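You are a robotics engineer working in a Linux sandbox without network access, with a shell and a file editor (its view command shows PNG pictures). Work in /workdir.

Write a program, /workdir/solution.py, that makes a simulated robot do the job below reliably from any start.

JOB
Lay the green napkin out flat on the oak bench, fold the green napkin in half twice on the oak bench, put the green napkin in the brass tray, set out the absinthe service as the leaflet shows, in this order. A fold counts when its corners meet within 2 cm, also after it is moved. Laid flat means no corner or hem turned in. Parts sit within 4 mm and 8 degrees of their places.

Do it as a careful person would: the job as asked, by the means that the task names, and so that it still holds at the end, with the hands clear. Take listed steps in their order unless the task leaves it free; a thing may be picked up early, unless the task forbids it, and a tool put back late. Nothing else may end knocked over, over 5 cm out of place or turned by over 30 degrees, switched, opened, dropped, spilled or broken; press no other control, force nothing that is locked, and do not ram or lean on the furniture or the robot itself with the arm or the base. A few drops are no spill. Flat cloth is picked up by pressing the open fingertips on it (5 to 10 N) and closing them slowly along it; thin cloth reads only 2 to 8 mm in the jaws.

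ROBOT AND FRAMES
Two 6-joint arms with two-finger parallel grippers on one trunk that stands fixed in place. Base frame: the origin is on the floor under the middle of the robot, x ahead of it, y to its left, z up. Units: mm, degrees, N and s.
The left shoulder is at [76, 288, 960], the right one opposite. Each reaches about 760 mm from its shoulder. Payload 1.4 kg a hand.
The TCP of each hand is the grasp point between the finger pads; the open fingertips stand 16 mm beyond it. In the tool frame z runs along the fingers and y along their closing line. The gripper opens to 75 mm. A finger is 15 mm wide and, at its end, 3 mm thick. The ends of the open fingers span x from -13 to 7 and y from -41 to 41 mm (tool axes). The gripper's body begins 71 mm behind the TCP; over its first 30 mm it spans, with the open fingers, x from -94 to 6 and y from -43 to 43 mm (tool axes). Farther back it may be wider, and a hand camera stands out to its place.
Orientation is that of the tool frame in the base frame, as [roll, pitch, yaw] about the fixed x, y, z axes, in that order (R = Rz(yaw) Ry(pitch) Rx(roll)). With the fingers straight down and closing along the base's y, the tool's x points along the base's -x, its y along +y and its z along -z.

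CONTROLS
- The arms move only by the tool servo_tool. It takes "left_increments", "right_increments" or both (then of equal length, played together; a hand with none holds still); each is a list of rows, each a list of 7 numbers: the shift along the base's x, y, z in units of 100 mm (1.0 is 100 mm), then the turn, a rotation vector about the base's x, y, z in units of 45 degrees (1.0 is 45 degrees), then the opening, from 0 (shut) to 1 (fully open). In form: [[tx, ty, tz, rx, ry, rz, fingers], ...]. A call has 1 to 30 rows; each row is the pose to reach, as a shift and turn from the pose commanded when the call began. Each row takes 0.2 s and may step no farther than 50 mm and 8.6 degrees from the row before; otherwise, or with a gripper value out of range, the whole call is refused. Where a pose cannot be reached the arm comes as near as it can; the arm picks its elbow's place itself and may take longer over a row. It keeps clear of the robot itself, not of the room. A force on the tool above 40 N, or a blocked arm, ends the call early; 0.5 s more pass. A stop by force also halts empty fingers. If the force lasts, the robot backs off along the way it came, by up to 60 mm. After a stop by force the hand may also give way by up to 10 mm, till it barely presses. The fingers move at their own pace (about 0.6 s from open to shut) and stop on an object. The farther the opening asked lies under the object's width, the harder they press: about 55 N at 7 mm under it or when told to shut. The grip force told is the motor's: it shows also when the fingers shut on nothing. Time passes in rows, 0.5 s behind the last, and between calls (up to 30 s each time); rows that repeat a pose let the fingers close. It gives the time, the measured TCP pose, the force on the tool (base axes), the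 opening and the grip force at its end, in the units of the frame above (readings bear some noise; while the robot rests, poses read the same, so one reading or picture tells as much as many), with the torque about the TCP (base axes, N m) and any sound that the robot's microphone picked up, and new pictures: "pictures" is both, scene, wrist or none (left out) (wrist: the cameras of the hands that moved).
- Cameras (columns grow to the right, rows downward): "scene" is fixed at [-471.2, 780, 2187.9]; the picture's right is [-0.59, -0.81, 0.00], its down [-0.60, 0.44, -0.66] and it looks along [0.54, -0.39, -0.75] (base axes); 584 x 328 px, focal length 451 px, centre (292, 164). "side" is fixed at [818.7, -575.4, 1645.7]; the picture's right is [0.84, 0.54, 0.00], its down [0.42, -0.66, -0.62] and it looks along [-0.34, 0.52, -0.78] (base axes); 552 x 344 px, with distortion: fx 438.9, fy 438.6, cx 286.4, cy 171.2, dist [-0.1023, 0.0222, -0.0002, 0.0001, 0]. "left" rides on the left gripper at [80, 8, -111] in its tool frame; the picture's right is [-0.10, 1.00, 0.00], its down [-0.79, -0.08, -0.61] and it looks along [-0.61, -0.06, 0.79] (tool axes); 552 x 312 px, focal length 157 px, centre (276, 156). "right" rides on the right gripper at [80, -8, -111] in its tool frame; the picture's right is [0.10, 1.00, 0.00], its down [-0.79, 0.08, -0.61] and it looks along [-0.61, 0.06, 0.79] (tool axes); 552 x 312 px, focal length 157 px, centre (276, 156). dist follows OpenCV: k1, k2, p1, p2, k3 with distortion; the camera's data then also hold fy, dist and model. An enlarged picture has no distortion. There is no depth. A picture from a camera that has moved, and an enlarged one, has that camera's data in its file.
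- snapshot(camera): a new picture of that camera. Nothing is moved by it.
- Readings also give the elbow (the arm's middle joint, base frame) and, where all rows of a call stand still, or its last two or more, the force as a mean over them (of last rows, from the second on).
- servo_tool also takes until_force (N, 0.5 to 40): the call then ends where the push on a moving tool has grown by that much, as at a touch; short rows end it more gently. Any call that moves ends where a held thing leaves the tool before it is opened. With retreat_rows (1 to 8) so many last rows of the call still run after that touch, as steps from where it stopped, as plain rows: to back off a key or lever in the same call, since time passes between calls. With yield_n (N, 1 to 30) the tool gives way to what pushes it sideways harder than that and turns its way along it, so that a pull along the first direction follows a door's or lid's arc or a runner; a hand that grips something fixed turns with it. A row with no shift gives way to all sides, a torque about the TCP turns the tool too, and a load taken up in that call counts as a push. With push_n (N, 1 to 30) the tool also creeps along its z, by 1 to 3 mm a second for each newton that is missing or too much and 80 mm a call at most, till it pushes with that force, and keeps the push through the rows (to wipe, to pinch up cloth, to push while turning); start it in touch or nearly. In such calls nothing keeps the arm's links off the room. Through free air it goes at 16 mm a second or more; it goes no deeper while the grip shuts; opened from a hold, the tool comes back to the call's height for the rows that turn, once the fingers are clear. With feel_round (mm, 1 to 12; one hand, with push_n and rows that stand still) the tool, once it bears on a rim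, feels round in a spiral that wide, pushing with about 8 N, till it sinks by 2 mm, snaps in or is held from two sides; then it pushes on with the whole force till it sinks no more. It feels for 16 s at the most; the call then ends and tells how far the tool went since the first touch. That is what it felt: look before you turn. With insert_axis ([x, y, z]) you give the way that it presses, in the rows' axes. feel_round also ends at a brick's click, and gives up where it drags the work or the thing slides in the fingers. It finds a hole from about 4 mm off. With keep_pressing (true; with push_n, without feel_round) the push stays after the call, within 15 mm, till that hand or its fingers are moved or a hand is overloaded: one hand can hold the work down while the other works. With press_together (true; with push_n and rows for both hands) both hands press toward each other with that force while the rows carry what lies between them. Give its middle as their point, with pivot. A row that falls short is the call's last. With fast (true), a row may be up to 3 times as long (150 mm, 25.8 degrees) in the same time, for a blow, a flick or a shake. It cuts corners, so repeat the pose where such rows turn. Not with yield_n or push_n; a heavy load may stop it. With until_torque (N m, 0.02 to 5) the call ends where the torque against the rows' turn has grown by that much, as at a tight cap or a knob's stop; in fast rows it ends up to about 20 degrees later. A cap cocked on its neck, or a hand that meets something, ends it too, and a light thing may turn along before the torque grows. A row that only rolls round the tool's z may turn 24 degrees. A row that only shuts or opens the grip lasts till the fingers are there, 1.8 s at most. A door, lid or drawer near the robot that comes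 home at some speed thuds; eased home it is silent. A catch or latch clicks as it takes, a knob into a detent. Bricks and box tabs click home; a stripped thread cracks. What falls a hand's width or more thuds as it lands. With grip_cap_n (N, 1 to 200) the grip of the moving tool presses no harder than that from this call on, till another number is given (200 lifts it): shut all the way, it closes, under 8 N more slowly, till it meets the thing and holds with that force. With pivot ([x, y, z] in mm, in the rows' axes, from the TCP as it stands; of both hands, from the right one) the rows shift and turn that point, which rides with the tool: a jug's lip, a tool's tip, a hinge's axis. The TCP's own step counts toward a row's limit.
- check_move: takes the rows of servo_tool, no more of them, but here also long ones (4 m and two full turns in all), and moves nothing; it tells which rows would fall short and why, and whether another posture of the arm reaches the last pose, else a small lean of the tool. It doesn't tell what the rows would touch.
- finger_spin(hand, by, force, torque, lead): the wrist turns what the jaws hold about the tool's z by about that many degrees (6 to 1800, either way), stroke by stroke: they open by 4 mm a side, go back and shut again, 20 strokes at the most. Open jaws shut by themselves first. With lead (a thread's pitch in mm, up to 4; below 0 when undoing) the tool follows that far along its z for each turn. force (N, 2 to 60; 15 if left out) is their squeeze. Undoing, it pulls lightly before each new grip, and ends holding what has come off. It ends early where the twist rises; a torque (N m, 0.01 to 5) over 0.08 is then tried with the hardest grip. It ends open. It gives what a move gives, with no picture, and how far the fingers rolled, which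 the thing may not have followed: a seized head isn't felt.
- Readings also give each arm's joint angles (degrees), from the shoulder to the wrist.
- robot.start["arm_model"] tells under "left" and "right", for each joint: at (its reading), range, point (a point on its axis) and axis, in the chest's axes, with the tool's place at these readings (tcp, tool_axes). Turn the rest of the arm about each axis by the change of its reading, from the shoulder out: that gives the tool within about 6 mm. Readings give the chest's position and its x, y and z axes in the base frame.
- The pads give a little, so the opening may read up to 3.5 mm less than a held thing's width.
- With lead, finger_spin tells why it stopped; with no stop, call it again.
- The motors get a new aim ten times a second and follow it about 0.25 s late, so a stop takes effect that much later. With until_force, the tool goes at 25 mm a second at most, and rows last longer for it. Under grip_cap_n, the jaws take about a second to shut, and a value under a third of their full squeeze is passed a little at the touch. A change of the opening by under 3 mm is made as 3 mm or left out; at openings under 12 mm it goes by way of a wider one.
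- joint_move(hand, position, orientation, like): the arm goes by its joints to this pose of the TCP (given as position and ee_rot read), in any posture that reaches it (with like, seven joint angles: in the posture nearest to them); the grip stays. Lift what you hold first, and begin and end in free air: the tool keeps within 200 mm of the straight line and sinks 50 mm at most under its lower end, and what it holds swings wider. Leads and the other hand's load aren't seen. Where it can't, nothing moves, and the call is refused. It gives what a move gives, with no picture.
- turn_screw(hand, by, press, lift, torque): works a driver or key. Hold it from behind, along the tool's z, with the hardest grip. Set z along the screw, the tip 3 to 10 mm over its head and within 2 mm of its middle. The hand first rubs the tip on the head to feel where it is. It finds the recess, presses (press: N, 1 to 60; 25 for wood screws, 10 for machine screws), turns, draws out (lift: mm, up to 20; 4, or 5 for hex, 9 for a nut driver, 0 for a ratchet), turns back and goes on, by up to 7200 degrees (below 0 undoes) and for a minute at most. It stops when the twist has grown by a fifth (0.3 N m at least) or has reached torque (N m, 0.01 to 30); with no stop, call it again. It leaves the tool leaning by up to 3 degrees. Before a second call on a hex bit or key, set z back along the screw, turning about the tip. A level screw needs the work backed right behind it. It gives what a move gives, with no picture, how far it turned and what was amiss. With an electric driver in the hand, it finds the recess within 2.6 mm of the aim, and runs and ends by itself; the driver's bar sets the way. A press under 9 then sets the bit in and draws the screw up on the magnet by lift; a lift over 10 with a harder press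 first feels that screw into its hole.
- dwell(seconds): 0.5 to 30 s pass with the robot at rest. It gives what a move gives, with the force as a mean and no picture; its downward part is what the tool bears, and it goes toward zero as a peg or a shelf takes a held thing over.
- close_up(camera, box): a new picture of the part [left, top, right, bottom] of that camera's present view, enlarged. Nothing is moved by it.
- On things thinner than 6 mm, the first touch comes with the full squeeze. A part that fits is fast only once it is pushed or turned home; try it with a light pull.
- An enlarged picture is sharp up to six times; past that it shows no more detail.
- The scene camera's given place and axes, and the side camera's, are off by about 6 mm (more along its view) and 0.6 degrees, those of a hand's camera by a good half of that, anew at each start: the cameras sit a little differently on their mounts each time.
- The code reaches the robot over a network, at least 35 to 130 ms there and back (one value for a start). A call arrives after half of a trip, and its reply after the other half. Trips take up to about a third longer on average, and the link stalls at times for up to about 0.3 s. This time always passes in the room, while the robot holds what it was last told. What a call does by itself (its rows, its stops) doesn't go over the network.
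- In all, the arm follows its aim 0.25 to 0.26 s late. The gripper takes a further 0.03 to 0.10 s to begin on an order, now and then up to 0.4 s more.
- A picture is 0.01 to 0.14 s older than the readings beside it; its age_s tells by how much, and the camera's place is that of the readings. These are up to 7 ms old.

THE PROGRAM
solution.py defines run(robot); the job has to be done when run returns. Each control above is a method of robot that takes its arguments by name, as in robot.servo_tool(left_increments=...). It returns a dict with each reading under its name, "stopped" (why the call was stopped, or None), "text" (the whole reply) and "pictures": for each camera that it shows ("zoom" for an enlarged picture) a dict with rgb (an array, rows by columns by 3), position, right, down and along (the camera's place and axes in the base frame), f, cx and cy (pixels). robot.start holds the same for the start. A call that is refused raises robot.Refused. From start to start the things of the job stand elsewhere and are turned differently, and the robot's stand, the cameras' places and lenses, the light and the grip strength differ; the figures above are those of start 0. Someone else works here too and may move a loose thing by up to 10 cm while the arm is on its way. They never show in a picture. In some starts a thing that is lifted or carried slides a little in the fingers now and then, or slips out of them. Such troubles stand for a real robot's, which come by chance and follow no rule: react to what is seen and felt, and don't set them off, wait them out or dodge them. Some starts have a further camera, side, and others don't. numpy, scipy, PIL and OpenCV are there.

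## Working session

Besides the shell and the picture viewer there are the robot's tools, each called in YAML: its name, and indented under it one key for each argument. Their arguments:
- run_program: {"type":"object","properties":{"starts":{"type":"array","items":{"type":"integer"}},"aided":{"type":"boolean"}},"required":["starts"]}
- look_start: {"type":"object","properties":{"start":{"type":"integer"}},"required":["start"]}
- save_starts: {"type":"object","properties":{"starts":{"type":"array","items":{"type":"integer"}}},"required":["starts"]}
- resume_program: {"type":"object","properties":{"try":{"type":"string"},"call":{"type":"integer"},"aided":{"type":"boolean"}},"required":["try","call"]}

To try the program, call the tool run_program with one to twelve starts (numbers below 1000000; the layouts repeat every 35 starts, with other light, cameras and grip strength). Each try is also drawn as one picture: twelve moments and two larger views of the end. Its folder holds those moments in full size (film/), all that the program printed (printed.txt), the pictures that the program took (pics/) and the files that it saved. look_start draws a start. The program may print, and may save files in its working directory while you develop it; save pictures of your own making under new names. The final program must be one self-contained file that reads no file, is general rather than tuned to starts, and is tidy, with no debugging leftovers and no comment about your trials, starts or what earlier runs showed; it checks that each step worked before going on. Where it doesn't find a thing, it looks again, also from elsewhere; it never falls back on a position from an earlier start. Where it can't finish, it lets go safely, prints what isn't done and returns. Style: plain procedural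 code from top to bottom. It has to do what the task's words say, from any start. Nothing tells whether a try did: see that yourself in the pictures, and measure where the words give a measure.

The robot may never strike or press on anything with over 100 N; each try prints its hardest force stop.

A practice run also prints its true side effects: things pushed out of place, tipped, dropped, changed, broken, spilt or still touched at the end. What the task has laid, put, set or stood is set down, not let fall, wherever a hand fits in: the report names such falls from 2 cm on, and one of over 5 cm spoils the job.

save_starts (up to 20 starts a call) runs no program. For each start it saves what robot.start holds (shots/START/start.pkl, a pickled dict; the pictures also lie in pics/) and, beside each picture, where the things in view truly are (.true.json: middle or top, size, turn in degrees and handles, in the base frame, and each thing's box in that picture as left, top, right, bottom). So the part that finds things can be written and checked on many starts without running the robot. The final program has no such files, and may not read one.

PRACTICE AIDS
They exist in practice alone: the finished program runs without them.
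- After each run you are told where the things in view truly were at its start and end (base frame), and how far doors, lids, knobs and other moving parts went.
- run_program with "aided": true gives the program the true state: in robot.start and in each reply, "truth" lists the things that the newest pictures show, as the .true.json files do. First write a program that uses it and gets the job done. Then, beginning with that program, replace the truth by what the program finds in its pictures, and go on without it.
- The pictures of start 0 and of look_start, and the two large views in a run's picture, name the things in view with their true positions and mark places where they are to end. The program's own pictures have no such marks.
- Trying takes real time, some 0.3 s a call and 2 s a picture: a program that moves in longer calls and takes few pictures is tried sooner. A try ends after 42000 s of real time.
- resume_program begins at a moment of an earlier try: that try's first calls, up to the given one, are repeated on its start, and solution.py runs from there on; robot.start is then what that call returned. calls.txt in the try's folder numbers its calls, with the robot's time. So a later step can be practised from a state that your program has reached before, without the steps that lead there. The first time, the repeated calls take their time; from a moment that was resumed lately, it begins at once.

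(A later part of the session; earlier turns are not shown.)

run_program:
  starts: [1089,1101,1105,1106,1107,1108,1109,1110,1111,1112,1113,1116]

```text
start 1089: the program ran to its end; ended at 1528 s after 676 calls; force stops 0; side effects: none; picture: runs/136_start1089/film.png
truly, at the start (base frame, mm): green napkin middle [499.0, 54.0, 758.0], its own corners [[436.0, 65.0, 736.0], [488.0, -54.0, 736.0], [492.0, 59.0, 806.0], [510.0, 176.0, 736.0]], 18% lying open; oak bench top [587.0, 170.0, 735.0], turned -90.0 degrees; linen tray top [387.0, 324.0, 739.0], turned -74.0 degrees; walnut serving plank middle [527.0, -312.0, 766.0], turned -90.0 degrees; reservoir glass middle [422.0, -111.0, 761.0], turned -13.0 degrees; small carafe middle [427.0, -301.0, 800.0], turned -90.0 degrees; absinthe miniature middle [431.0, -404.0, 784.0], turned 134.0 degrees; dripper bowl middle [303.0, -232.0, 756.0], turned 150.0 degrees; absinthe sugar cube middle [374.0, -320.0, 752.0], turned -172.0 degrees; carafe stopper middle [266.0, -353.0, 759.0], turned -127.0 degrees; stirrer middle [382.0, -423.0, 803.0], turned -90.0 degrees; absinthe board middle [412.0, -311.0, 753.0], turned -90.0 degrees; brass tray middle [387.0, 324.0, 746.0], turned -74.0 degrees
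truly, at the end (base frame, mm): green napkin middle [377.0, 333.0, 741.0], its own corners [[318.0, 221.0, 742.0], [313.0, 225.0, 740.0], [313.0, 223.0, 741.0], [314.0, 224.0, 742.0]], 26% lying open; oak bench top [587.0, 170.0, 735.0], turned -90.0 degrees; linen tray top [384.0, 330.0, 739.0], turned -74.0 degrees; walnut serving plank middle [527.0, -311.0, 766.0], turned -90.0 degrees; reservoir glass middle [527.0, -234.0, 797.0], turned 174.0 degrees; small carafe middle [527.0, -305.0, 808.0], turned -90.0 degrees; absinthe miniature middle [528.0, -364.0, 792.0], turned 133.0 degrees; dripper bowl middle [528.0, -234.0, 843.0], turned 148.0 degrees; absinthe sugar cube middle [529.0, -234.0, 842.0], turned 180.0 degrees; carafe stopper middle [526.0, -305.0, 867.0], turned -126.0 degrees; stirrer middle [525.0, -411.0, 821.0], turned -95.0 degrees; brass tray middle [384.0, 330.0, 746.0], turned -74.0 degrees; absinthe board middle [412.0, -311.0, 753.0], turned -90.0 degrees

start 1101: the program ran to its end; ended at 2006 s after 909 calls; force stops 0; side effects: none; picture: runs/136_start1101/film.png
truly, at the start (base frame, mm): green napkin middle [499.0, 104.0, 758.0], its own corners [[436.0, 115.0, 736.0], [488.0, -4.0, 736.0], [492.0, 109.0, 806.0], [510.0, 226.0, 736.0]], 18% lying open; oak bench top [587.0, 220.0, 735.0], turned -90.0 degrees; linen tray top [421.0, 402.0, 739.0], turned -92.0 degrees; walnut serving plank middle [499.0, -253.0, 766.0], turned -88.0 degrees; reservoir glass middle [395.0, -162.0, 789.0], turned -88.0 degrees; small carafe middle [248.0, -340.0, 800.0], turned 64.0 degrees; absinthe miniature middle [422.0, -331.0, 784.0], turned 166.0 degrees; dripper bowl middle [242.0, -250.0, 756.0], turned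 -75.0 degrees; absinthe sugar cube middle [283.0, -132.0, 752.0], turned 41.0 degrees; carafe stopper middle [346.0, -284.0, 759.0], turned -14.0 degrees; stirrer middle [359.0, -373.0, 803.0], turned -88.0 degrees; absinthe board middle [384.0, -258.0, 753.0], turned -88.0 degrees; brass tray middle [421.0, 402.0, 746.0], turned -92.0 degrees
truly, at the end (base frame, mm): green napkin middle [440.0, 114.0, 738.0], its own corners [[285.0, 293.0, 736.0], [260.0, -49.0, 736.0], [601.0, -80.0, 736.0], [615.0, 286.0, 736.0]], 88% lying open; oak bench top [587.0, 220.0, 735.0], turned -90.0 degrees; linen tray top [425.0, 409.0, 739.0], turned -92.0 degrees; walnut serving plank middle [499.0, -253.0, 766.0], turned -88.0 degrees; reservoir glass middle [497.0, -176.0, 797.0], turned -85.0 degrees; small carafe middle [497.0, -246.0, 808.0], turned 67.0 degrees; absinthe miniature middle [501.0, -305.0, 792.0], turned 169.0 degrees; dripper bowl middle [496.0, -176.0, 843.0], turned -73.0 degrees; absinthe sugar cube middle [497.0, -177.0, 842.0], turned -88.0 degrees; carafe stopper middle [497.0, -246.0, 866.0], turned -11.0 degrees; stirrer middle [502.0, -353.0, 821.0], turned -77.0 degrees; absinthe board middle [384.0, -258.0, 753.0], turned -88.0 degrees; brass tray middle [425.0, 409.0, 746.0], turned -92.0 degrees
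Not done: spreading, folding and putting away the napkin (the napkin's corners do not meet).

start 1105: the program ran to its end; ended at 1519 s after 666 calls; force stops 0; side effects: none; picture: runs/136_start1105/film.png
truly, at the start (base frame, mm): green napkin middle [449.0, 104.0, 758.0], its own corners [[386.0, 115.0, 736.0], [438.0, -4.0, 736.0], [442.0, 109.0, 806.0], [460.0, 226.0, 736.0]], 18% lying open; oak bench top [537.0, 220.0, 735.0], turned -90.0 degrees; linen tray top [335.0, 440.0, 739.0], turned -118.0 degrees; walnut serving plank middle [456.0, -265.0, 766.0], turned -96.0 degrees; reservoir glass middle [356.0, -137.0, 789.0], turned -89.0 degrees; small carafe middle [332.0, -241.0, 800.0], turned 175.0 degrees; absinthe miniature middle [202.0, -370.0, 784.0], turned -16.0 degrees; dripper bowl middle [206.0, -179.0, 756.0], turned -78.0 degrees; absinthe sugar cube middle [205.0, -297.0, 752.0], turned 29.0 degrees; carafe stopper middle [335.0, -360.0, 759.0], turned -101.0 degrees; stirrer middle [301.0, -362.0, 803.0], turned -96.0 degrees; absinthe board middle [341.0, -253.0, 753.0], turned -96.0 degrees; brass tray middle [335.0, 440.0, 746.0], turned -118.0 degrees
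truly, at the end (base frame, mm): green napkin middle [338.0, 453.0, 741.0], its own corners [[373.0, 331.0, 745.0], [371.0, 332.0, 740.0], [369.0, 330.0, 742.0], [371.0, 332.0, 743.0]], 26% lying open; oak bench top [537.0, 220.0, 735.0], turned -90.0 degrees; linen tray top [334.0, 458.0, 739.0], turned -121.0 degrees; walnut serving plank middle [456.0, -265.0, 766.0], turned -96.0 degrees; reservoir glass middle [464.0, -188.0, 797.0], turned -97.0 degrees; small carafe middle [456.0, -259.0, 808.0], turned 171.0 degrees; absinthe miniature middle [450.0, -316.0, 792.0], turned -23.0 degrees; dripper bowl middle [463.0, -188.0, 843.0], turned -22.0 degrees; absinthe sugar cube middle [462.0, -189.0, 842.0], turned 83.0 degrees; carafe stopper middle [456.0, -259.0, 866.0], turned -105.0 degrees; stirrer middle [445.0, -365.0, 821.0], turned -100.0 degrees; absinthe board middle [342.0, -253.0, 753.0], turned -96.0 degrees; brass tray middle [334.0, 458.0, 746.0], turned -121.0 degrees; small wooden bin middle [704.0, -331.0, 772.0], turned -104.0 degrees

start 1106: the program ran to its end; ended at 1516 s after 675 calls; force stops 0; side effects: none; picture: runs/136_start1106/film.png
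truly, at the start (base frame, mm): green napkin middle [499.0, 104.0, 758.0], its own corners [[436.0, 115.0, 736.0], [488.0, -4.0, 736.0], [492.0, 109.0, 806.0], [510.0, 226.0, 736.0]], 18% lying open; oak bench top [587.0, 220.0, 735.0], turned -90.0 degrees; linen tray top [423.0, 373.0, 739.0], turned -86.0 degrees; walnut serving plank middle [521.0, -291.0, 766.0], turned 98.0 degrees; reservoir glass middle [412.0, -61.0, 761.0], turned -178.0 degrees; small carafe middle [258.0, -161.0, 800.0], turned -140.0 degrees; absinthe miniature middle [422.0, -396.0, 784.0], turned -112.0 degrees; dripper bowl middle [249.0, -392.0, 756.0], turned -78.0 degrees; absinthe sugar cube middle [414.0, -222.0, 752.0], turned 104.0 degrees; carafe stopper middle [393.0, -277.0, 759.0], turned 77.0 degrees; stirrer middle [365.0, -377.0, 803.0], turned -90.0 degrees; absinthe board middle [395.0, -265.0, 753.0], turned -90.0 degrees; brass tray middle [423.0, 373.0, 746.0], turned -86.0 degrees
truly, at the end (base frame, mm): green napkin middle [410.0, 376.0, 741.0], its own corners [[498.0, 287.0, 742.0], [503.0, 287.0, 740.0], [502.0, 286.0, 741.0], [496.0, 286.0, 742.0]], 26% lying open; oak bench top [587.0, 220.0, 735.0], turned -90.0 degrees; linen tray top [423.0, 387.0, 739.0], turned -87.0 degrees; walnut serving plank middle [521.0, -291.0, 766.0], turned 98.0 degrees; reservoir glass middle [532.0, -369.0, 797.0], turned 105.0 degrees; small carafe middle [521.0, -298.0, 808.0], turned -128.0 degrees; absinthe miniature middle [515.0, -241.0, 792.0], turned -104.0 degrees; dripper bowl middle [531.0, -369.0, 843.0], turned -70.0 degrees; absinthe sugar cube middle [531.0, -370.0, 842.0], turned 98.0 degrees; carafe stopper middle [520.0, -298.0, 866.0], turned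 83.0 degrees; stirrer middle [508.0, -192.0, 822.0], turned -83.0 degrees; absinthe board middle [395.0, -265.0, 753.0], turned -90.0 degrees; brass tray middle [423.0, 387.0, 746.0], turned -87.0 degrees; small wooden bin middle [707.0, -324.0, 772.0], turned -92.0 degrees

start 1107: the program ran to its end; ended at 1539 s after 694 calls; force stops 0; side effects: none; picture: runs/136_start1107/film.png
truly, at the start (base frame, mm): green napkin middle [499.0, 104.0, 758.0], its own corners [[436.0, 115.0, 736.0], [488.0, -4.0, 736.0], [492.0, 109.0, 806.0], [510.0, 226.0, 736.0]], 18% lying open; oak bench top [587.0, 220.0, 735.0], turned -90.0 degrees; linen tray top [410.0, 434.0, 739.0], turned -68.0 degrees; walnut serving plank middle [517.0, -259.0, 766.0], turned -93.0 degrees; reservoir glass middle [307.0, -365.0, 789.0], turned 1.0 degrees; small carafe middle [427.0, -145.0, 800.0], turned 100.0 degrees; absinthe miniature middle [384.0, -222.0, 784.0], turned -86.0 degrees; dripper bowl middle [328.0, -120.0, 756.0], turned 21.0 degrees; absinthe sugar cube middle [370.0, -311.0, 752.0], turned -176.0 degrees; carafe stopper middle [238.0, -289.0, 759.0], turned -174.0 degrees; stirrer middle [367.0, -365.0, 803.0], turned -93.0 degrees; brass tray middle [410.0, 434.0, 746.0], turned -68.0 degrees; absinthe board middle [402.0, -253.0, 753.0], turned -93.0 degrees
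truly, at the end (base frame, mm): green napkin middle [401.0, 450.0, 741.0], its own corners [[351.0, 335.0, 743.0], [342.0, 340.0, 740.0], [342.0, 337.0, 741.0], [349.0, 335.0, 742.0]], 26% lying open; oak bench top [587.0, 220.0, 735.0], turned -90.0 degrees; linen tray top [401.0, 443.0, 739.0], turned -70.0 degrees; walnut serving plank middle [517.0, -259.0, 766.0], turned -93.0 degrees; reservoir glass middle [520.0, -181.0, 797.0], turned -3.0 degrees; small carafe middle [517.0, -253.0, 808.0], turned 93.0 degrees; absinthe miniature middle [514.0, -310.0, 792.0], turned -90.0 degrees; dripper bowl middle [519.0, -181.0, 843.0], turned 16.0 degrees; absinthe sugar cube middle [521.0, -182.0, 842.0], turned 177.0 degrees; carafe stopper middle [517.0, -253.0, 866.0], turned -178.0 degrees; stirrer middle [512.0, -359.0, 821.0], turned -85.0 degrees; absinthe board middle [402.0, -253.0, 753.0], turned -93.0 degrees; brass tray middle [401.0, 443.0, 746.0], turned -70.0 degrees

start 1108: the program ran to its end; ended at 2678 s after 1137 calls; force stops 0; side effects: none; picture: runs/136_start1108/film.png
truly, at the start (base frame, mm): green napkin middle [502.0, 103.0, 759.0], its own corners [[435.0, 114.0, 736.0], [488.0, -4.0, 736.0], [495.0, 109.0, 804.0], [500.0, 216.0, 736.0]], 18% lying open; oak bench top [587.0, 220.0, 735.0], turned -90.0 degrees; linen tray top [417.0, 312.0, 739.0], turned -123.0 degrees; walnut serving plank middle [513.0, -252.0, 766.0], turned -88.0 degrees; reservoir glass middle [389.0, -139.0, 789.0], turned -90.0 degrees; small carafe middle [413.0, -245.0, 800.0], turned -88.0 degrees; absinthe miniature middle [236.0, -131.0, 784.0], turned -69.0 degrees; dripper bowl middle [283.0, -201.0, 756.0], turned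 81.0 degrees; absinthe sugar cube middle [268.0, -279.0, 752.0], turned 169.0 degrees; carafe stopper middle [242.0, -354.0, 759.0], turned 149.0 degrees; stirrer middle [372.0, -370.0, 804.0], turned -88.0 degrees; absinthe board middle [398.0, -255.0, 753.0], turned -88.0 degrees; brass tray middle [417.0, 312.0, 746.0], turned -123.0 degrees
truly, at the end (base frame, mm): green napkin middle [405.0, 341.0, 741.0], its own corners [[408.0, 217.0, 746.0], [408.0, 215.0, 740.0], [412.0, 216.0, 742.0], [406.0, 216.0, 742.0]], 26% lying open; oak bench top [587.0, 220.0, 735.0], turned -90.0 degrees; linen tray top [417.0, 331.0, 739.0], turned -130.0 degrees; walnut serving plank middle [513.0, -252.0, 766.0], turned -88.0 degrees; reservoir glass middle [512.0, -173.0, 797.0], turned -88.0 degrees; small carafe middle [514.0, -245.0, 808.0], turned -87.0 degrees; absinthe miniature middle [516.0, -303.0, 792.0], turned -72.0 degrees; dripper bowl middle [511.0, -173.0, 843.0], turned 82.0 degrees; absinthe sugar cube middle [510.0, -176.0, 842.0], turned -179.0 degrees; carafe stopper middle [514.0, -245.0, 866.0], turned 150.0 degrees; stirrer middle [515.0, -347.0, 821.0], turned -88.0 degrees; absinthe board middle [398.0, -255.0, 753.0], turned -88.0 degrees; brass tray middle [417.0, 331.0, 746.0], turned -130.0 degrees

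start 1109: the program ran to its end; ended at 1976 s after 924 calls; force stops 0; side effects: none; picture: runs/136_start1109/film.png
truly, at the start (base frame, mm): green napkin middle [499.0, 104.0, 758.0], its own corners [[436.0, 115.0, 736.0], [488.0, -4.0, 736.0], [492.0, 109.0, 806.0], [510.0, 226.0, 736.0]], 18% lying open; oak bench top [587.0, 220.0, 735.0], turned -90.0 degrees; linen tray top [430.0, 465.0, 739.0], turned -79.0 degrees; walnut serving plank middle [513.0, -288.0, 766.0], turned 81.0 degrees; reservoir glass middle [405.0, -132.0, 789.0], turned -125.0 degrees; small carafe middle [408.0, -288.0, 800.0], turned -160.0 degrees; absinthe miniature middle [234.0, -296.0, 784.0], turned 57.0 degrees; dripper bowl middle [323.0, -166.0, 756.0], turned -92.0 degrees; absinthe sugar cube middle [252.0, -164.0, 752.0], turned -126.0 degrees; carafe stopper middle [316.0, -378.0, 759.0], turned 35.0 degrees; stirrer middle [360.0, -365.0, 803.0], turned -92.0 degrees; absinthe board middle [394.0, -254.0, 753.0], turned -92.0 degrees; brass tray middle [430.0, 465.0, 746.0], turned -79.0 degrees
truly, at the end (base frame, mm): green napkin middle [424.0, 471.0, 741.0], its own corners [[380.0, 353.0, 746.0], [378.0, 351.0, 740.0], [380.0, 352.0, 740.0], [377.0, 355.0, 741.0]], 26% lying open; oak bench top [587.0, 220.0, 735.0], turned -90.0 degrees; linen tray top [409.0, 473.0, 739.0], turned -75.0 degrees; walnut serving plank middle [513.0, -288.0, 766.0], turned 81.0 degrees; reservoir glass middle [500.0, -364.0, 797.0], turned -118.0 degrees; small carafe middle [511.0, -293.0, 808.0], turned -160.0 degrees; absinthe miniature middle [520.0, -235.0, 792.0], turned 155.0 degrees; dripper bowl middle [500.0, -364.0, 843.0], turned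 -97.0 degrees; absinthe sugar cube middle [501.0, -364.0, 842.0], turned -100.0 degrees; carafe stopper middle [510.0, -293.0, 866.0], turned 31.0 degrees; stirrer middle [528.0, -193.0, 821.0], turned -90.0 degrees; absinthe board middle [394.0, -254.0, 753.0], turned -92.0 degrees; brass tray middle [409.0, 473.0, 746.0], turned -75.0 degrees

start 1110: the program ran to its end; ended at 14940 s after 6220 calls; force stops 0; side effects: none; picture: runs/136_start1110/film.png
truly, at the start (base frame, mm): green napkin middle [549.0, 54.0, 758.0], its own corners [[486.0, 65.0, 736.0], [538.0, -54.0, 736.0], [542.0, 59.0, 806.0], [560.0, 176.0, 736.0]], 18% lying open; oak bench top [637.0, 170.0, 735.0], turned -90.0 degrees; linen tray top [455.0, 392.0, 739.0], turned -119.0 degrees; walnut serving plank middle [566.0, -314.0, 766.0], turned -90.0 degrees; reservoir glass middle [453.0, -185.0, 789.0], turned 175.0 degrees; small carafe middle [431.0, -276.0, 800.0], turned -21.0 degrees; absinthe miniature middle [295.0, -312.0, 784.0], turned -25.0 degrees; dripper bowl middle [364.0, -171.0, 754.0], turned 72.0 degrees; absinthe sugar cube middle [382.0, -427.0, 752.0], turned -98.0 degrees; carafe stopper middle [292.0, -187.0, 759.0], turned 112.0 degrees; stirrer middle [421.0, -425.0, 803.0], turned -90.0 degrees; absinthe board middle [451.0, -313.0, 753.0], turned -90.0 degrees; brass tray middle [455.0, 392.0, 746.0], turned -119.0 degrees
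truly, at the end (base frame, mm): green napkin middle [475.0, 53.0, 736.0], its own corners [[296.0, 247.0, 736.0], [285.0, -127.0, 747.0], [625.0, -137.0, 736.0], [637.0, 237.0, 741.0]], 94% lying open; oak bench top [637.0, 170.0, 735.0], turned -90.0 degrees; linen tray top [450.0, 414.0, 739.0], turned -122.0 degrees; walnut serving plank middle [566.0, -314.0, 766.0], turned -90.0 degrees; reservoir glass middle [567.0, -236.0, 797.0], turned 179.0 degrees; small carafe middle [565.0, -308.0, 808.0], turned -22.0 degrees; absinthe miniature middle [565.0, -366.0, 792.0], turned -26.0 degrees; dripper bowl middle [567.0, -236.0, 843.0], turned 90.0 degrees; absinthe sugar cube middle [569.0, -236.0, 842.0], turned -91.0 degrees; carafe stopper middle [566.0, -308.0, 866.0], turned 89.0 degrees; stirrer middle [565.0, -409.0, 821.0], turned -95.0 degrees; absinthe board middle [451.0, -313.0, 753.0], turned -90.0 degrees; brass tray middle [450.0, 414.0, 746.0], turned -122.0 degrees
Not done: spreading, folding and putting away the napkin (the napkin does not lie flat).

start 1111: the program ran to its end; ended at 1644 s after 730 calls; force stops 0; side effects: none; picture: runs/136_start1111/film.png
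truly, at the start (base frame, mm): green napkin middle [499.0, 104.0, 758.0], its own corners [[436.0, 115.0, 736.0], [488.0, -4.0, 736.0], [492.0, 109.0, 806.0], [510.0, 226.0, 736.0]], 18% lying open; oak bench top [587.0, 220.0, 735.0], turned -90.0 degrees; linen tray top [387.0, 412.0, 739.0], turned -118.0 degrees; walnut serving plank middle [507.0, -191.0, 766.0], turned -99.0 degrees; reservoir glass middle [384.0, -149.0, 789.0], turned 128.0 degrees; small carafe middle [392.0, -293.0, 800.0], turned 137.0 degrees; absinthe miniature middle [263.0, -256.0, 784.0], turned -3.0 degrees; dripper bowl middle [279.0, -155.0, 756.0], turned -134.0 degrees; absinthe sugar cube middle [317.0, -374.0, 752.0], turned 110.0 degrees; carafe stopper middle [230.0, -374.0, 759.0], turned -98.0 degrees; stirrer middle [357.0, -378.0, 803.0], turned -89.0 degrees; absinthe board middle [384.0, -265.0, 753.0], turned -89.0 degrees; brass tray middle [387.0, 412.0, 746.0], turned -118.0 degrees
truly, at the end (base frame, mm): green napkin middle [392.0, 435.0, 741.0], its own corners [[437.0, 316.0, 746.0], [437.0, 317.0, 740.0], [440.0, 318.0, 741.0], [435.0, 316.0, 745.0]], 26% lying open; oak bench top [587.0, 220.0, 735.0], turned -90.0 degrees; linen tray top [382.0, 432.0, 739.0], turned -117.0 degrees; walnut serving plank middle [507.0, -191.0, 766.0], turned -99.0 degrees; reservoir glass middle [518.0, -113.0, 797.0], turned 131.0 degrees; small carafe middle [508.0, -184.0, 808.0], turned 143.0 degrees; absinthe miniature middle [499.0, -242.0, 792.0], turned 4.0 degrees; dripper bowl middle [518.0, -112.0, 843.0], turned -111.0 degrees; absinthe sugar cube middle [516.0, -112.0, 842.0], turned 172.0 degrees; carafe stopper middle [509.0, -184.0, 866.0], turned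 -100.0 degrees; stirrer middle [491.0, -287.0, 821.0], turned -80.0 degrees; absinthe board middle [384.0, -265.0, 753.0], turned -89.0 degrees; brass tray middle [382.0, 432.0, 746.0], turned -117.0 degrees

start 1112: the program ran to its end; ended at 1998 s after 886 calls; force stops 0; side effects: none; picture: runs/136_start1112/film.png
truly, at the start (base frame, mm): green napkin middle [499.0, 104.0, 758.0], its own corners [[436.0, 115.0, 736.0], [488.0, -4.0, 736.0], [492.0, 109.0, 806.0], [510.0, 226.0, 736.0]], 18% lying open; oak bench top [587.0, 220.0, 735.0], turned -90.0 degrees; linen tray top [421.0, 426.0, 739.0], turned -103.0 degrees; walnut serving plank middle [515.0, -254.0, 766.0], turned -89.0 degrees; reservoir glass middle [260.0, -373.0, 789.0], turned -162.0 degrees; small carafe middle [414.0, -246.0, 800.0], turned -89.0 degrees; absinthe miniature middle [252.0, -254.0, 784.0], turned -124.0 degrees; dripper bowl middle [408.0, -168.0, 756.0], turned -14.0 degrees; absinthe sugar cube middle [353.0, -321.0, 752.0], turned -43.0 degrees; carafe stopper middle [285.0, -72.0, 750.0], turned 121.0 degrees; stirrer middle [372.0, -370.0, 803.0], turned -89.0 degrees; absinthe board middle [400.0, -256.0, 753.0], turned -89.0 degrees; brass tray middle [421.0, 426.0, 746.0], turned -103.0 degrees
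truly, at the end (base frame, mm): green napkin middle [411.0, 427.0, 742.0], its own corners [[458.0, 310.0, 749.0], [468.0, 314.0, 740.0], [466.0, 315.0, 741.0], [455.0, 313.0, 748.0]], 26% lying open; oak bench top [587.0, 220.0, 735.0], turned -90.0 degrees; linen tray top [421.0, 435.0, 739.0], turned -104.0 degrees; walnut serving plank middle [515.0, -254.0, 766.0], turned -89.0 degrees; reservoir glass middle [512.0, -175.0, 797.0], turned -160.0 degrees; small carafe middle [515.0, -248.0, 808.0], turned -87.0 degrees; absinthe miniature middle [516.0, -306.0, 792.0], turned -123.0 degrees; dripper bowl middle [514.0, -175.0, 843.0], turned -14.0 degrees; absinthe sugar cube middle [514.0, -177.0, 842.0], turned -179.0 degrees; carafe stopper middle [515.0, -247.0, 866.0], turned -83.0 degrees; stirrer middle [514.0, -351.0, 821.0], turned -79.0 degrees; absinthe board middle [400.0, -256.0, 753.0], turned -89.0 degrees; brass tray middle [421.0, 435.0, 746.0], turned -104.0 degrees

start 1113: the program ran to its end; ended at 11791 s after 5000 calls; force stops 0; side effects: none; picture: runs/136_start1113/film.png
truly, at the start (base frame, mm): green napkin middle [449.0, 104.0, 758.0], its own corners [[386.0, 115.0, 736.0], [438.0, -4.0, 736.0], [442.0, 109.0, 806.0], [460.0, 226.0, 736.0]], 18% lying open; oak bench top [537.0, 220.0, 735.0], turned -90.0 degrees; linen tray top [364.0, 475.0, 739.0], turned -86.0 degrees; walnut serving plank middle [475.0, -256.0, 766.0], turned -89.0 degrees; reservoir glass middle [373.0, -136.0, 789.0], turned -149.0 degrees; small carafe middle [237.0, -395.0, 800.0], turned 6.0 degrees; absinthe miniature middle [265.0, -223.0, 784.0], turned -154.0 degrees; dripper bowl middle [232.0, -316.0, 756.0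], turned -171.0 degrees; absinthe sugar cube middle [209.0, -146.0, 752.0], turned 5.0 degrees; carafe stopper middle [319.0, -304.0, 759.0], turned 21.0 degrees; stirrer middle [333.0, -371.0, 803.0], turned -89.0 degrees; absinthe board middle [360.0, -258.0, 753.0], turned -89.0 degrees; brass tray middle [364.0, 475.0, 746.0], turned -86.0 degrees
truly, at the end (base frame, mm): green napkin middle [444.0, 119.0, 737.0], its own corners [[635.0, 271.0, 740.0], [281.0, 292.0, 744.0], [251.0, -65.0, 738.0], [619.0, -61.0, 749.0]], 91% lying open; oak bench top [537.0, 220.0, 735.0], turned -90.0 degrees; linen tray top [364.0, 475.0, 739.0], turned -86.0 degrees; walnut serving plank middle [475.0, -255.0, 766.0], turned -89.0 degrees; reservoir glass middle [472.0, -177.0, 797.0], turned -148.0 degrees; small carafe middle [475.0, -250.0, 808.0], turned 7.0 degrees; absinthe miniature middle [476.0, -306.0, 792.0], turned -147.0 degrees; dripper bowl middle [472.0, -177.0, 843.0], turned -170.0 degrees; absinthe sugar cube middle [471.0, -178.0, 842.0], turned 91.0 degrees; carafe stopper middle [475.0, -249.0, 866.0], turned 23.0 degrees; stirrer middle [477.0, -351.0, 821.0], turned -84.0 degrees; absinthe board middle [360.0, -258.0, 753.0], turned -89.0 degrees; brass tray middle [364.0, 475.0, 746.0], turned -86.0 degrees
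Not done: spreading, folding and putting away the napkin (the napkin does not lie flat).

start 1116: the program ran to its end; ended at 1487 s after 696 calls; force stops 0; side effects: none; picture: runs/136_start1116/film.png
truly, at the start (base frame, mm): green napkin middle [502.0, 104.0, 758.0], its own corners [[436.0, 114.0, 736.0], [488.0, -4.0, 736.0], [492.0, 108.0, 800.0], [500.0, 227.0, 740.0]], 18% lying open; oak bench top [587.0, 220.0, 735.0], turned -90.0 degrees; linen tray top [422.0, 333.0, 739.0], turned -106.0 degrees; walnut serving plank middle [510.0, -265.0, 766.0], turned -90.0 degrees; reservoir glass middle [410.0, -170.0, 789.0], turned -90.0 degrees; small carafe middle [375.0, -247.0, 800.0], turned -125.0 degrees; absinthe miniature middle [237.0, -357.0, 784.0], turned 12.0 degrees; dripper bowl middle [315.0, -160.0, 756.0], turned 95.0 degrees; absinthe sugar cube middle [241.0, -288.0, 752.0], turned -124.0 degrees; carafe stopper middle [315.0, -410.0, 750.0], turned 94.0 degrees; stirrer middle [365.0, -377.0, 803.0], turned -90.0 degrees; absinthe board middle [395.0, -265.0, 753.0], turned -90.0 degrees; brass tray middle [422.0, 333.0, 746.0], turned -106.0 degrees
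truly, at the end (base frame, mm): green napkin middle [400.0, 337.0, 741.0], its own corners [[436.0, 224.0, 743.0], [440.0, 211.0, 740.0], [442.0, 213.0, 741.0], [434.0, 218.0, 742.0]], 26% lying open; oak bench top [587.0, 220.0, 735.0], turned -90.0 degrees; linen tray top [411.0, 347.0, 739.0], turned -113.0 degrees; walnut serving plank middle [510.0, -265.0, 766.0], turned -90.0 degrees; reservoir glass middle [510.0, -188.0, 797.0], turned -90.0 degrees; small carafe middle [509.0, -260.0, 808.0], turned -124.0 degrees; absinthe miniature middle [510.0, -319.0, 792.0], turned 13.0 degrees; dripper bowl middle [510.0, -188.0, 843.0], turned 93.0 degrees; absinthe sugar cube middle [511.0, -189.0, 842.0], turned 180.0 degrees; carafe stopper middle [508.0, -260.0, 867.0], turned 94.0 degrees; stirrer middle [510.0, -366.0, 821.0], turned -88.0 degrees; brass tray middle [411.0, 347.0, 746.0], turned -113.0 degrees; absinthe board middle [395.0, -265.0, 753.0], turned -90.0 degrees
```

```bash
cd /workdir; cp -r dev/src dev/src_136; for s in 1101 1110 1113 1108; do ls runs/136_start$s | head; ls runs/136_start$s/pics | wc -l; cat runs/136_start$s/printed.txt; done; wc dev/src/*
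```

```text
calls.txt
film
film.png
pics
printed.txt
solution.py
546
Not done: spreading, folding and putting away the napkin (the napkin's corners do not meet).
calls.txt
film
film.png
pics
printed.txt
solution.py
3444
Not done: spreading, folding and putting away the napkin (the napkin does not lie flat).
calls.txt
film
film.png
pics
printed.txt
solution.py
2514
Not done: spreading, folding and putting away the napkin (the napkin does not lie flat).
calls.txt
film
film.png
pics
printed.txt
solution.py
574
    65    200   1651 dev/src/00_head.py
   313   2096  16314 dev/src/10_arm.py
   169   1046   8059 dev/src/15_plan.py
   266   1908  15007 dev/src/20_cam.py
    73    480   3834 dev/src/22_scene.py
   125    851   6865 dev/src/25_see_cloth.py
   623   4639  33885 dev/src/30_cloth.py
   311   2177  16165 dev/src/35_fold.py
   239   1951  14336 dev/src/40_see_parts.py
   153    935   7248 dev/src/45_find_parts.py
   425   3179  23032 dev/src/50_parts.py
    70    264   2526 dev/src/60_run.py
  2832  19726 148922 total
```

```bash
cd /workdir/dev; cat src/25_see_cloth.py src/60_run.py
```

```text
# ---------------------------------------------------------------- seeing cloth

NAPKIN = 375.0
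BLUNT = 10.0
UNSEEN = 40.0


def shows_cloth(view, points):
    return sample(tones(blur(view["rgb"], 0.7))[..., 1], project(view, points), -1) > JOB["bench"][view["hand"]][1] + 0.33


def signed_distance(mask):
    inside, outside = (cv2.distanceTransform(part.astype(np.uint8), cv2.DIST_L2, 5) for part in (mask, ~mask))
    return np.where(mask, inside - 0.5, 0.5 - outside)


def outline(views, low=(150, -260), high=(800, 700)):
    """The napkin's outline on the bench, a point to a millimetre, counter-clockwise, and how far the views disagree there.

    Where an edge lies flat they agree, but for one from which a fold hides it; where it is not seen twice it counts as UNSEEN.
    What a view shows at a shallow angle is left out.
    """
    grid = level_grid(low, high, 1.0, BENCH + 1)
    green = np.array([ndimage.binary_fill_holes(shows_cloth(view, grid)) for view in views])
    visible = np.array([seen(view, grid) & (unit(view["place"] - grid)[..., 2] > 0.55) for view in views])
    mask = ndimage.binary_opening((green | ~visible).all(0) & visible.any(0), iterations=2)
    contours, _ = cv2.findContours(mask.astype(np.uint8), cv2.RETR_EXTERNAL, cv2.CHAIN_APPROX_NONE)
    if not contours or max(map(cv2.contourArea, contours)) < 1500:
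        return None
    cells = max(contours, key=cv2.contourArea)[:, 0, ::-1]
    cells = cells[::-1] if cv2.contourArea(cells.astype(np.int32), True) < 0 else cells
    points = ndimage.gaussian_filter1d(grid[tuple(cells.T)], 1.5, axis=0, mode="wrap")
    beyond = np.array([signed_distance(g | ~v)[tuple(cells.T)] for g, v in zip(green, visible)])
    counts = np.array([signed_distance(v)[tuple(cells.T)] for v in visible]) > beyond + 2
    ranked = np.sort(np.where(counts, np.minimum(beyond, 30), 0), 0)
    gaps = np.select([counts.sum(0) > 2, counts.sum(0) > 1], [np.minimum(ranked[-1], 2 * ranked[-2] + 5), ranked[-1]], UNSEEN)
    outward = np.cross(unit(np.roll(points, -5, 0) - np.roll(points, 5, 0)), Z)
    points += outward * ndimage.gaussian_filter1d(np.minimum(ranked.sum(0) / np.maximum(counts.sum(0), 1), 2.5), 4, mode="wrap")[:, None]
    way = np.r_[0, np.cumsum(length(np.diff(points, axis=0)))]
    table = np.stack([np.interp(np.arange(way[-1]), way, column) for column in np.c_[points, gaps].T], 1)
    return table[:, :3], table[:, 3]


def area(points):
    return cv2.contourArea(points[:, :2].astype(np.float32))


def fit_line(points):
    """The middle of these points, their direction from first to last, and how far they stray from that line."""
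    middle = points.mean(0)
    way = np.linalg.svd(points - middle, full_matrices=False)[2][0]
    return middle, way * np.sign(way @ (points[-1] - points[0])), np.cross(way, points - middle)[:, 2].std()


def crossing(one, other):
    (a, u), (b, v) = one[:2], other[:2]
    return a + u * np.cross(b - a, v)[2] / np.cross(u, v)[2]


def farthest(points, way):
    """The tip of an outline towards this heading, with what its rounding has taken off."""
    return points[np.argmax(points @ along(way))] + 2 * along(way)


def flat_corners(shape):
    """The right-angled corners of an outline, the flattest first.

    Each has its tip, the heading of its bisector, a fault that is small for a true corner, whether its tip is whole,
    and by how much a pinch is to be turned from the bisector, away from a hem that soon runs into a fold.
    """
    points, gaps = shape
    count = len(points)
    before, after = unit(points - np.roll(points, 25, 0)), unit(np.roll(points, -25, 0) - points)
    bend = np.degrees(np.arctan2(np.cross(before, after)[:, 2], (before * after).sum(1)))
    corners = []
    for k in np.nonzero((bend > 45) & (bend == ndimage.maximum_filter1d(bend, 51, mode="wrap")))[0]:
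        sides = [(k + way * np.arange(min(300, count // 2))) % count for way in (1, -1)]
        lines = [fit_line(points[side[10:60]]) for side in sides]
        angle = np.degrees(np.arccos(lines[0][1] @ lines[1][1]))
        if not 50 < angle < 130:
            continue
        tip = crossing(*lines)
        runs = [np.argmax(np.r_[(abs(np.cross(line[1], points[side] - line[0])[:, 2]) > 4 + 0.08 * np.arange(len(side)))[20:] | (gaps[side] > 12)[20:], True]) + 20
                for side, line in zip(sides, lines)]
        raised = [np.median(gaps[side[:60]]) for side in sides]
        fault = abs(angle - 90) / 8 + max(raised) / 2.5 + (lines[0][2] + lines[1][2]) / 2 + length(points[k] - tip) / 8 + max(0, 80 - min(runs)) / 20
        inward, sharp = heading(lines[0][1] + lines[1][1]), abs(angle - 90) < 25 and length(points - tip).min() < 11
        corners.append(dict(tip=farthest(points[length(points - tip) < 30], inward + 180) if sharp else tip, inward=inward, fault=fault, sharp=sharp,
                            askew=np.clip(runs[0] - runs[1], -36, 36) * (min(runs) < 100)))
    return sorted(corners, key=lambda corner: corner["fault"])


def corner_at(shape, point):
    """The flat corner at this point of an outline, or else the blunt end that stands for it."""
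    near = shape[0][length(shape[0] - point) < 110]
    inward = heading(near.mean(0) - point)
    blunt = dict(tip=point + 8 * along(inward), inward=inward, fault=BLUNT, sharp=False, askew=0)
    return next((corner for corner in flat_corners(shape) if (corner["sharp"] or corner["fault"] < BLUNT) and length(corner["tip"] - point) < 30), blunt)


def bounding_corners(shape):
    """The corners of the least rectangle round an outline, counter-clockwise."""
    box = cv2.boxPoints(cv2.minAreaRect(shape[0][:, :2].astype(np.float32)))
    return np.array([at_height(point, BENCH + 1) for point in (box if cv2.contourArea(box, True) > 0 else box[::-1])])


def four_corners(shape):
    """The corners of an outline that is nearly a rectangle, counter-clockwise."""
    tips = [corner["tip"] for corner in flat_corners(shape)]
    return np.array([min([tip for tip in tips if length(tip - corner) < 35] or [corner], key=lambda tip: length(tip - corner))
                     for corner in bounding_corners(shape)])


def edge_distance(view, point, way, asides, near, far):
    """How far from a point the cloth's straight edge lies that way, judged on lines so far to its left; NaN if it is not seen."""
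    steps = np.arange(near, far, 0.5)
    points = at_height(point, BENCH + 1) + np.asarray(asides)[:, None, None] * np.cross(Z, way) + steps[:, None] * way
    green, visible = shows_cloth(view, points), seen(view, points)
    edges = ndimage.binary_erosion(visible, np.ones((1, 9)))[:, 1:] & green[:, :-1] & ~ndimage.binary_closing(green, np.ones((1, 7)))[:, 1:]
    found = edges.any(1)
    if found.sum() < 4:
        return np.nan
    return theilslopes(steps[edges.argmax(1)][found], np.asarray(asides)[found], method="joint")[1]


# ---------------------------------------------------------------- the job

def get_bearings():
    """Calibrates the arms and notes where the things on the bench are."""
    views = calibrate()
    learn_bench(views)
    for v, w in zip(views, VIEWS): w['play'] = v['play']  #dev
    heap, own = outline(views, high=(800, 500)), [view for view in views if view["hand"] == "right"]
    JOB.update(front=front_edge(views), others=pale_posts(views), things={}, seated=[], blocked=[], tray=find_tray(views)[:2],
               heap=heap[0].mean(0) if heap else at_height(SHOULDER["left"] + 350 * X, BENCH))
    note("board", find_board(own)[0])
    stand_back("left")
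    take_stock(own)


def make_room():
    """Chooses the lane in which the napkin is handled and slides the tray out of it."""
    JOB["lane"] = max(JOB["things"]["board"][0][1] + 373, JOB["things"]["plank"][0][1] + 355)
    stand_back(*SIDE)
    JOB["home"] = JOB["tray"] = see_tray(JOB["tray"][0])
    slide_tray(parking_place(*JOB["home"]))


def stow_napkin():
    make_room()
    mark('parked')  #dev
    put_in_tray(fold_napkin(JOB["heap"]))


def return_tray():
    if "home" in JOB:
        JOB["tray"] = see_tray(JOB["tray"][0])
        slide_tray(JOB["home"][0])


def set_out_service():
    for name in SEATS:
        set_out(name)


def withdraw():
    """Lowers whatever is still held till it is borne, lets go of it and takes the hands out of the way."""
    for hand, arm in ARM.items():
        if arm["opening"] > 0.5 and JOB["reply"][hand + "_gripper_force"] > 1.5:
            raise_by([hand], min(-1, BENCH + 30 - arm["aim"][0][2]), 10, free=False, until_force=12)
            set_fingers(hand, min(FULL_OPENING, arm["opening"] + 20))
        raise_by([hand], max(1, HIGH - arm["aim"][0][2]), grip_cap_n=200)
    stand_back(*SIDE)


def attempt(step, what):
    """Takes a step of the job and says so if it fails. Tells whether it is done."""
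    try:
        step()
        return True
    except (Unfinished, JOB["robot"].Refused) as trouble:
        print(f"Not done: {what} ({trouble}).")
        return False


def run(robot):
    wake(robot)
    if not attempt(get_bearings, "the whole job"):
        return
    for step, what in ((clear_bench, "clearing the bench"), (stow_napkin, "spreading, folding and putting away the napkin"),
                       (return_tray, "sliding the tray back"), (set_out_service, "setting out the service")):
        attempt(step, what)
        attempt(withdraw, "taking the hands out of the way")
```

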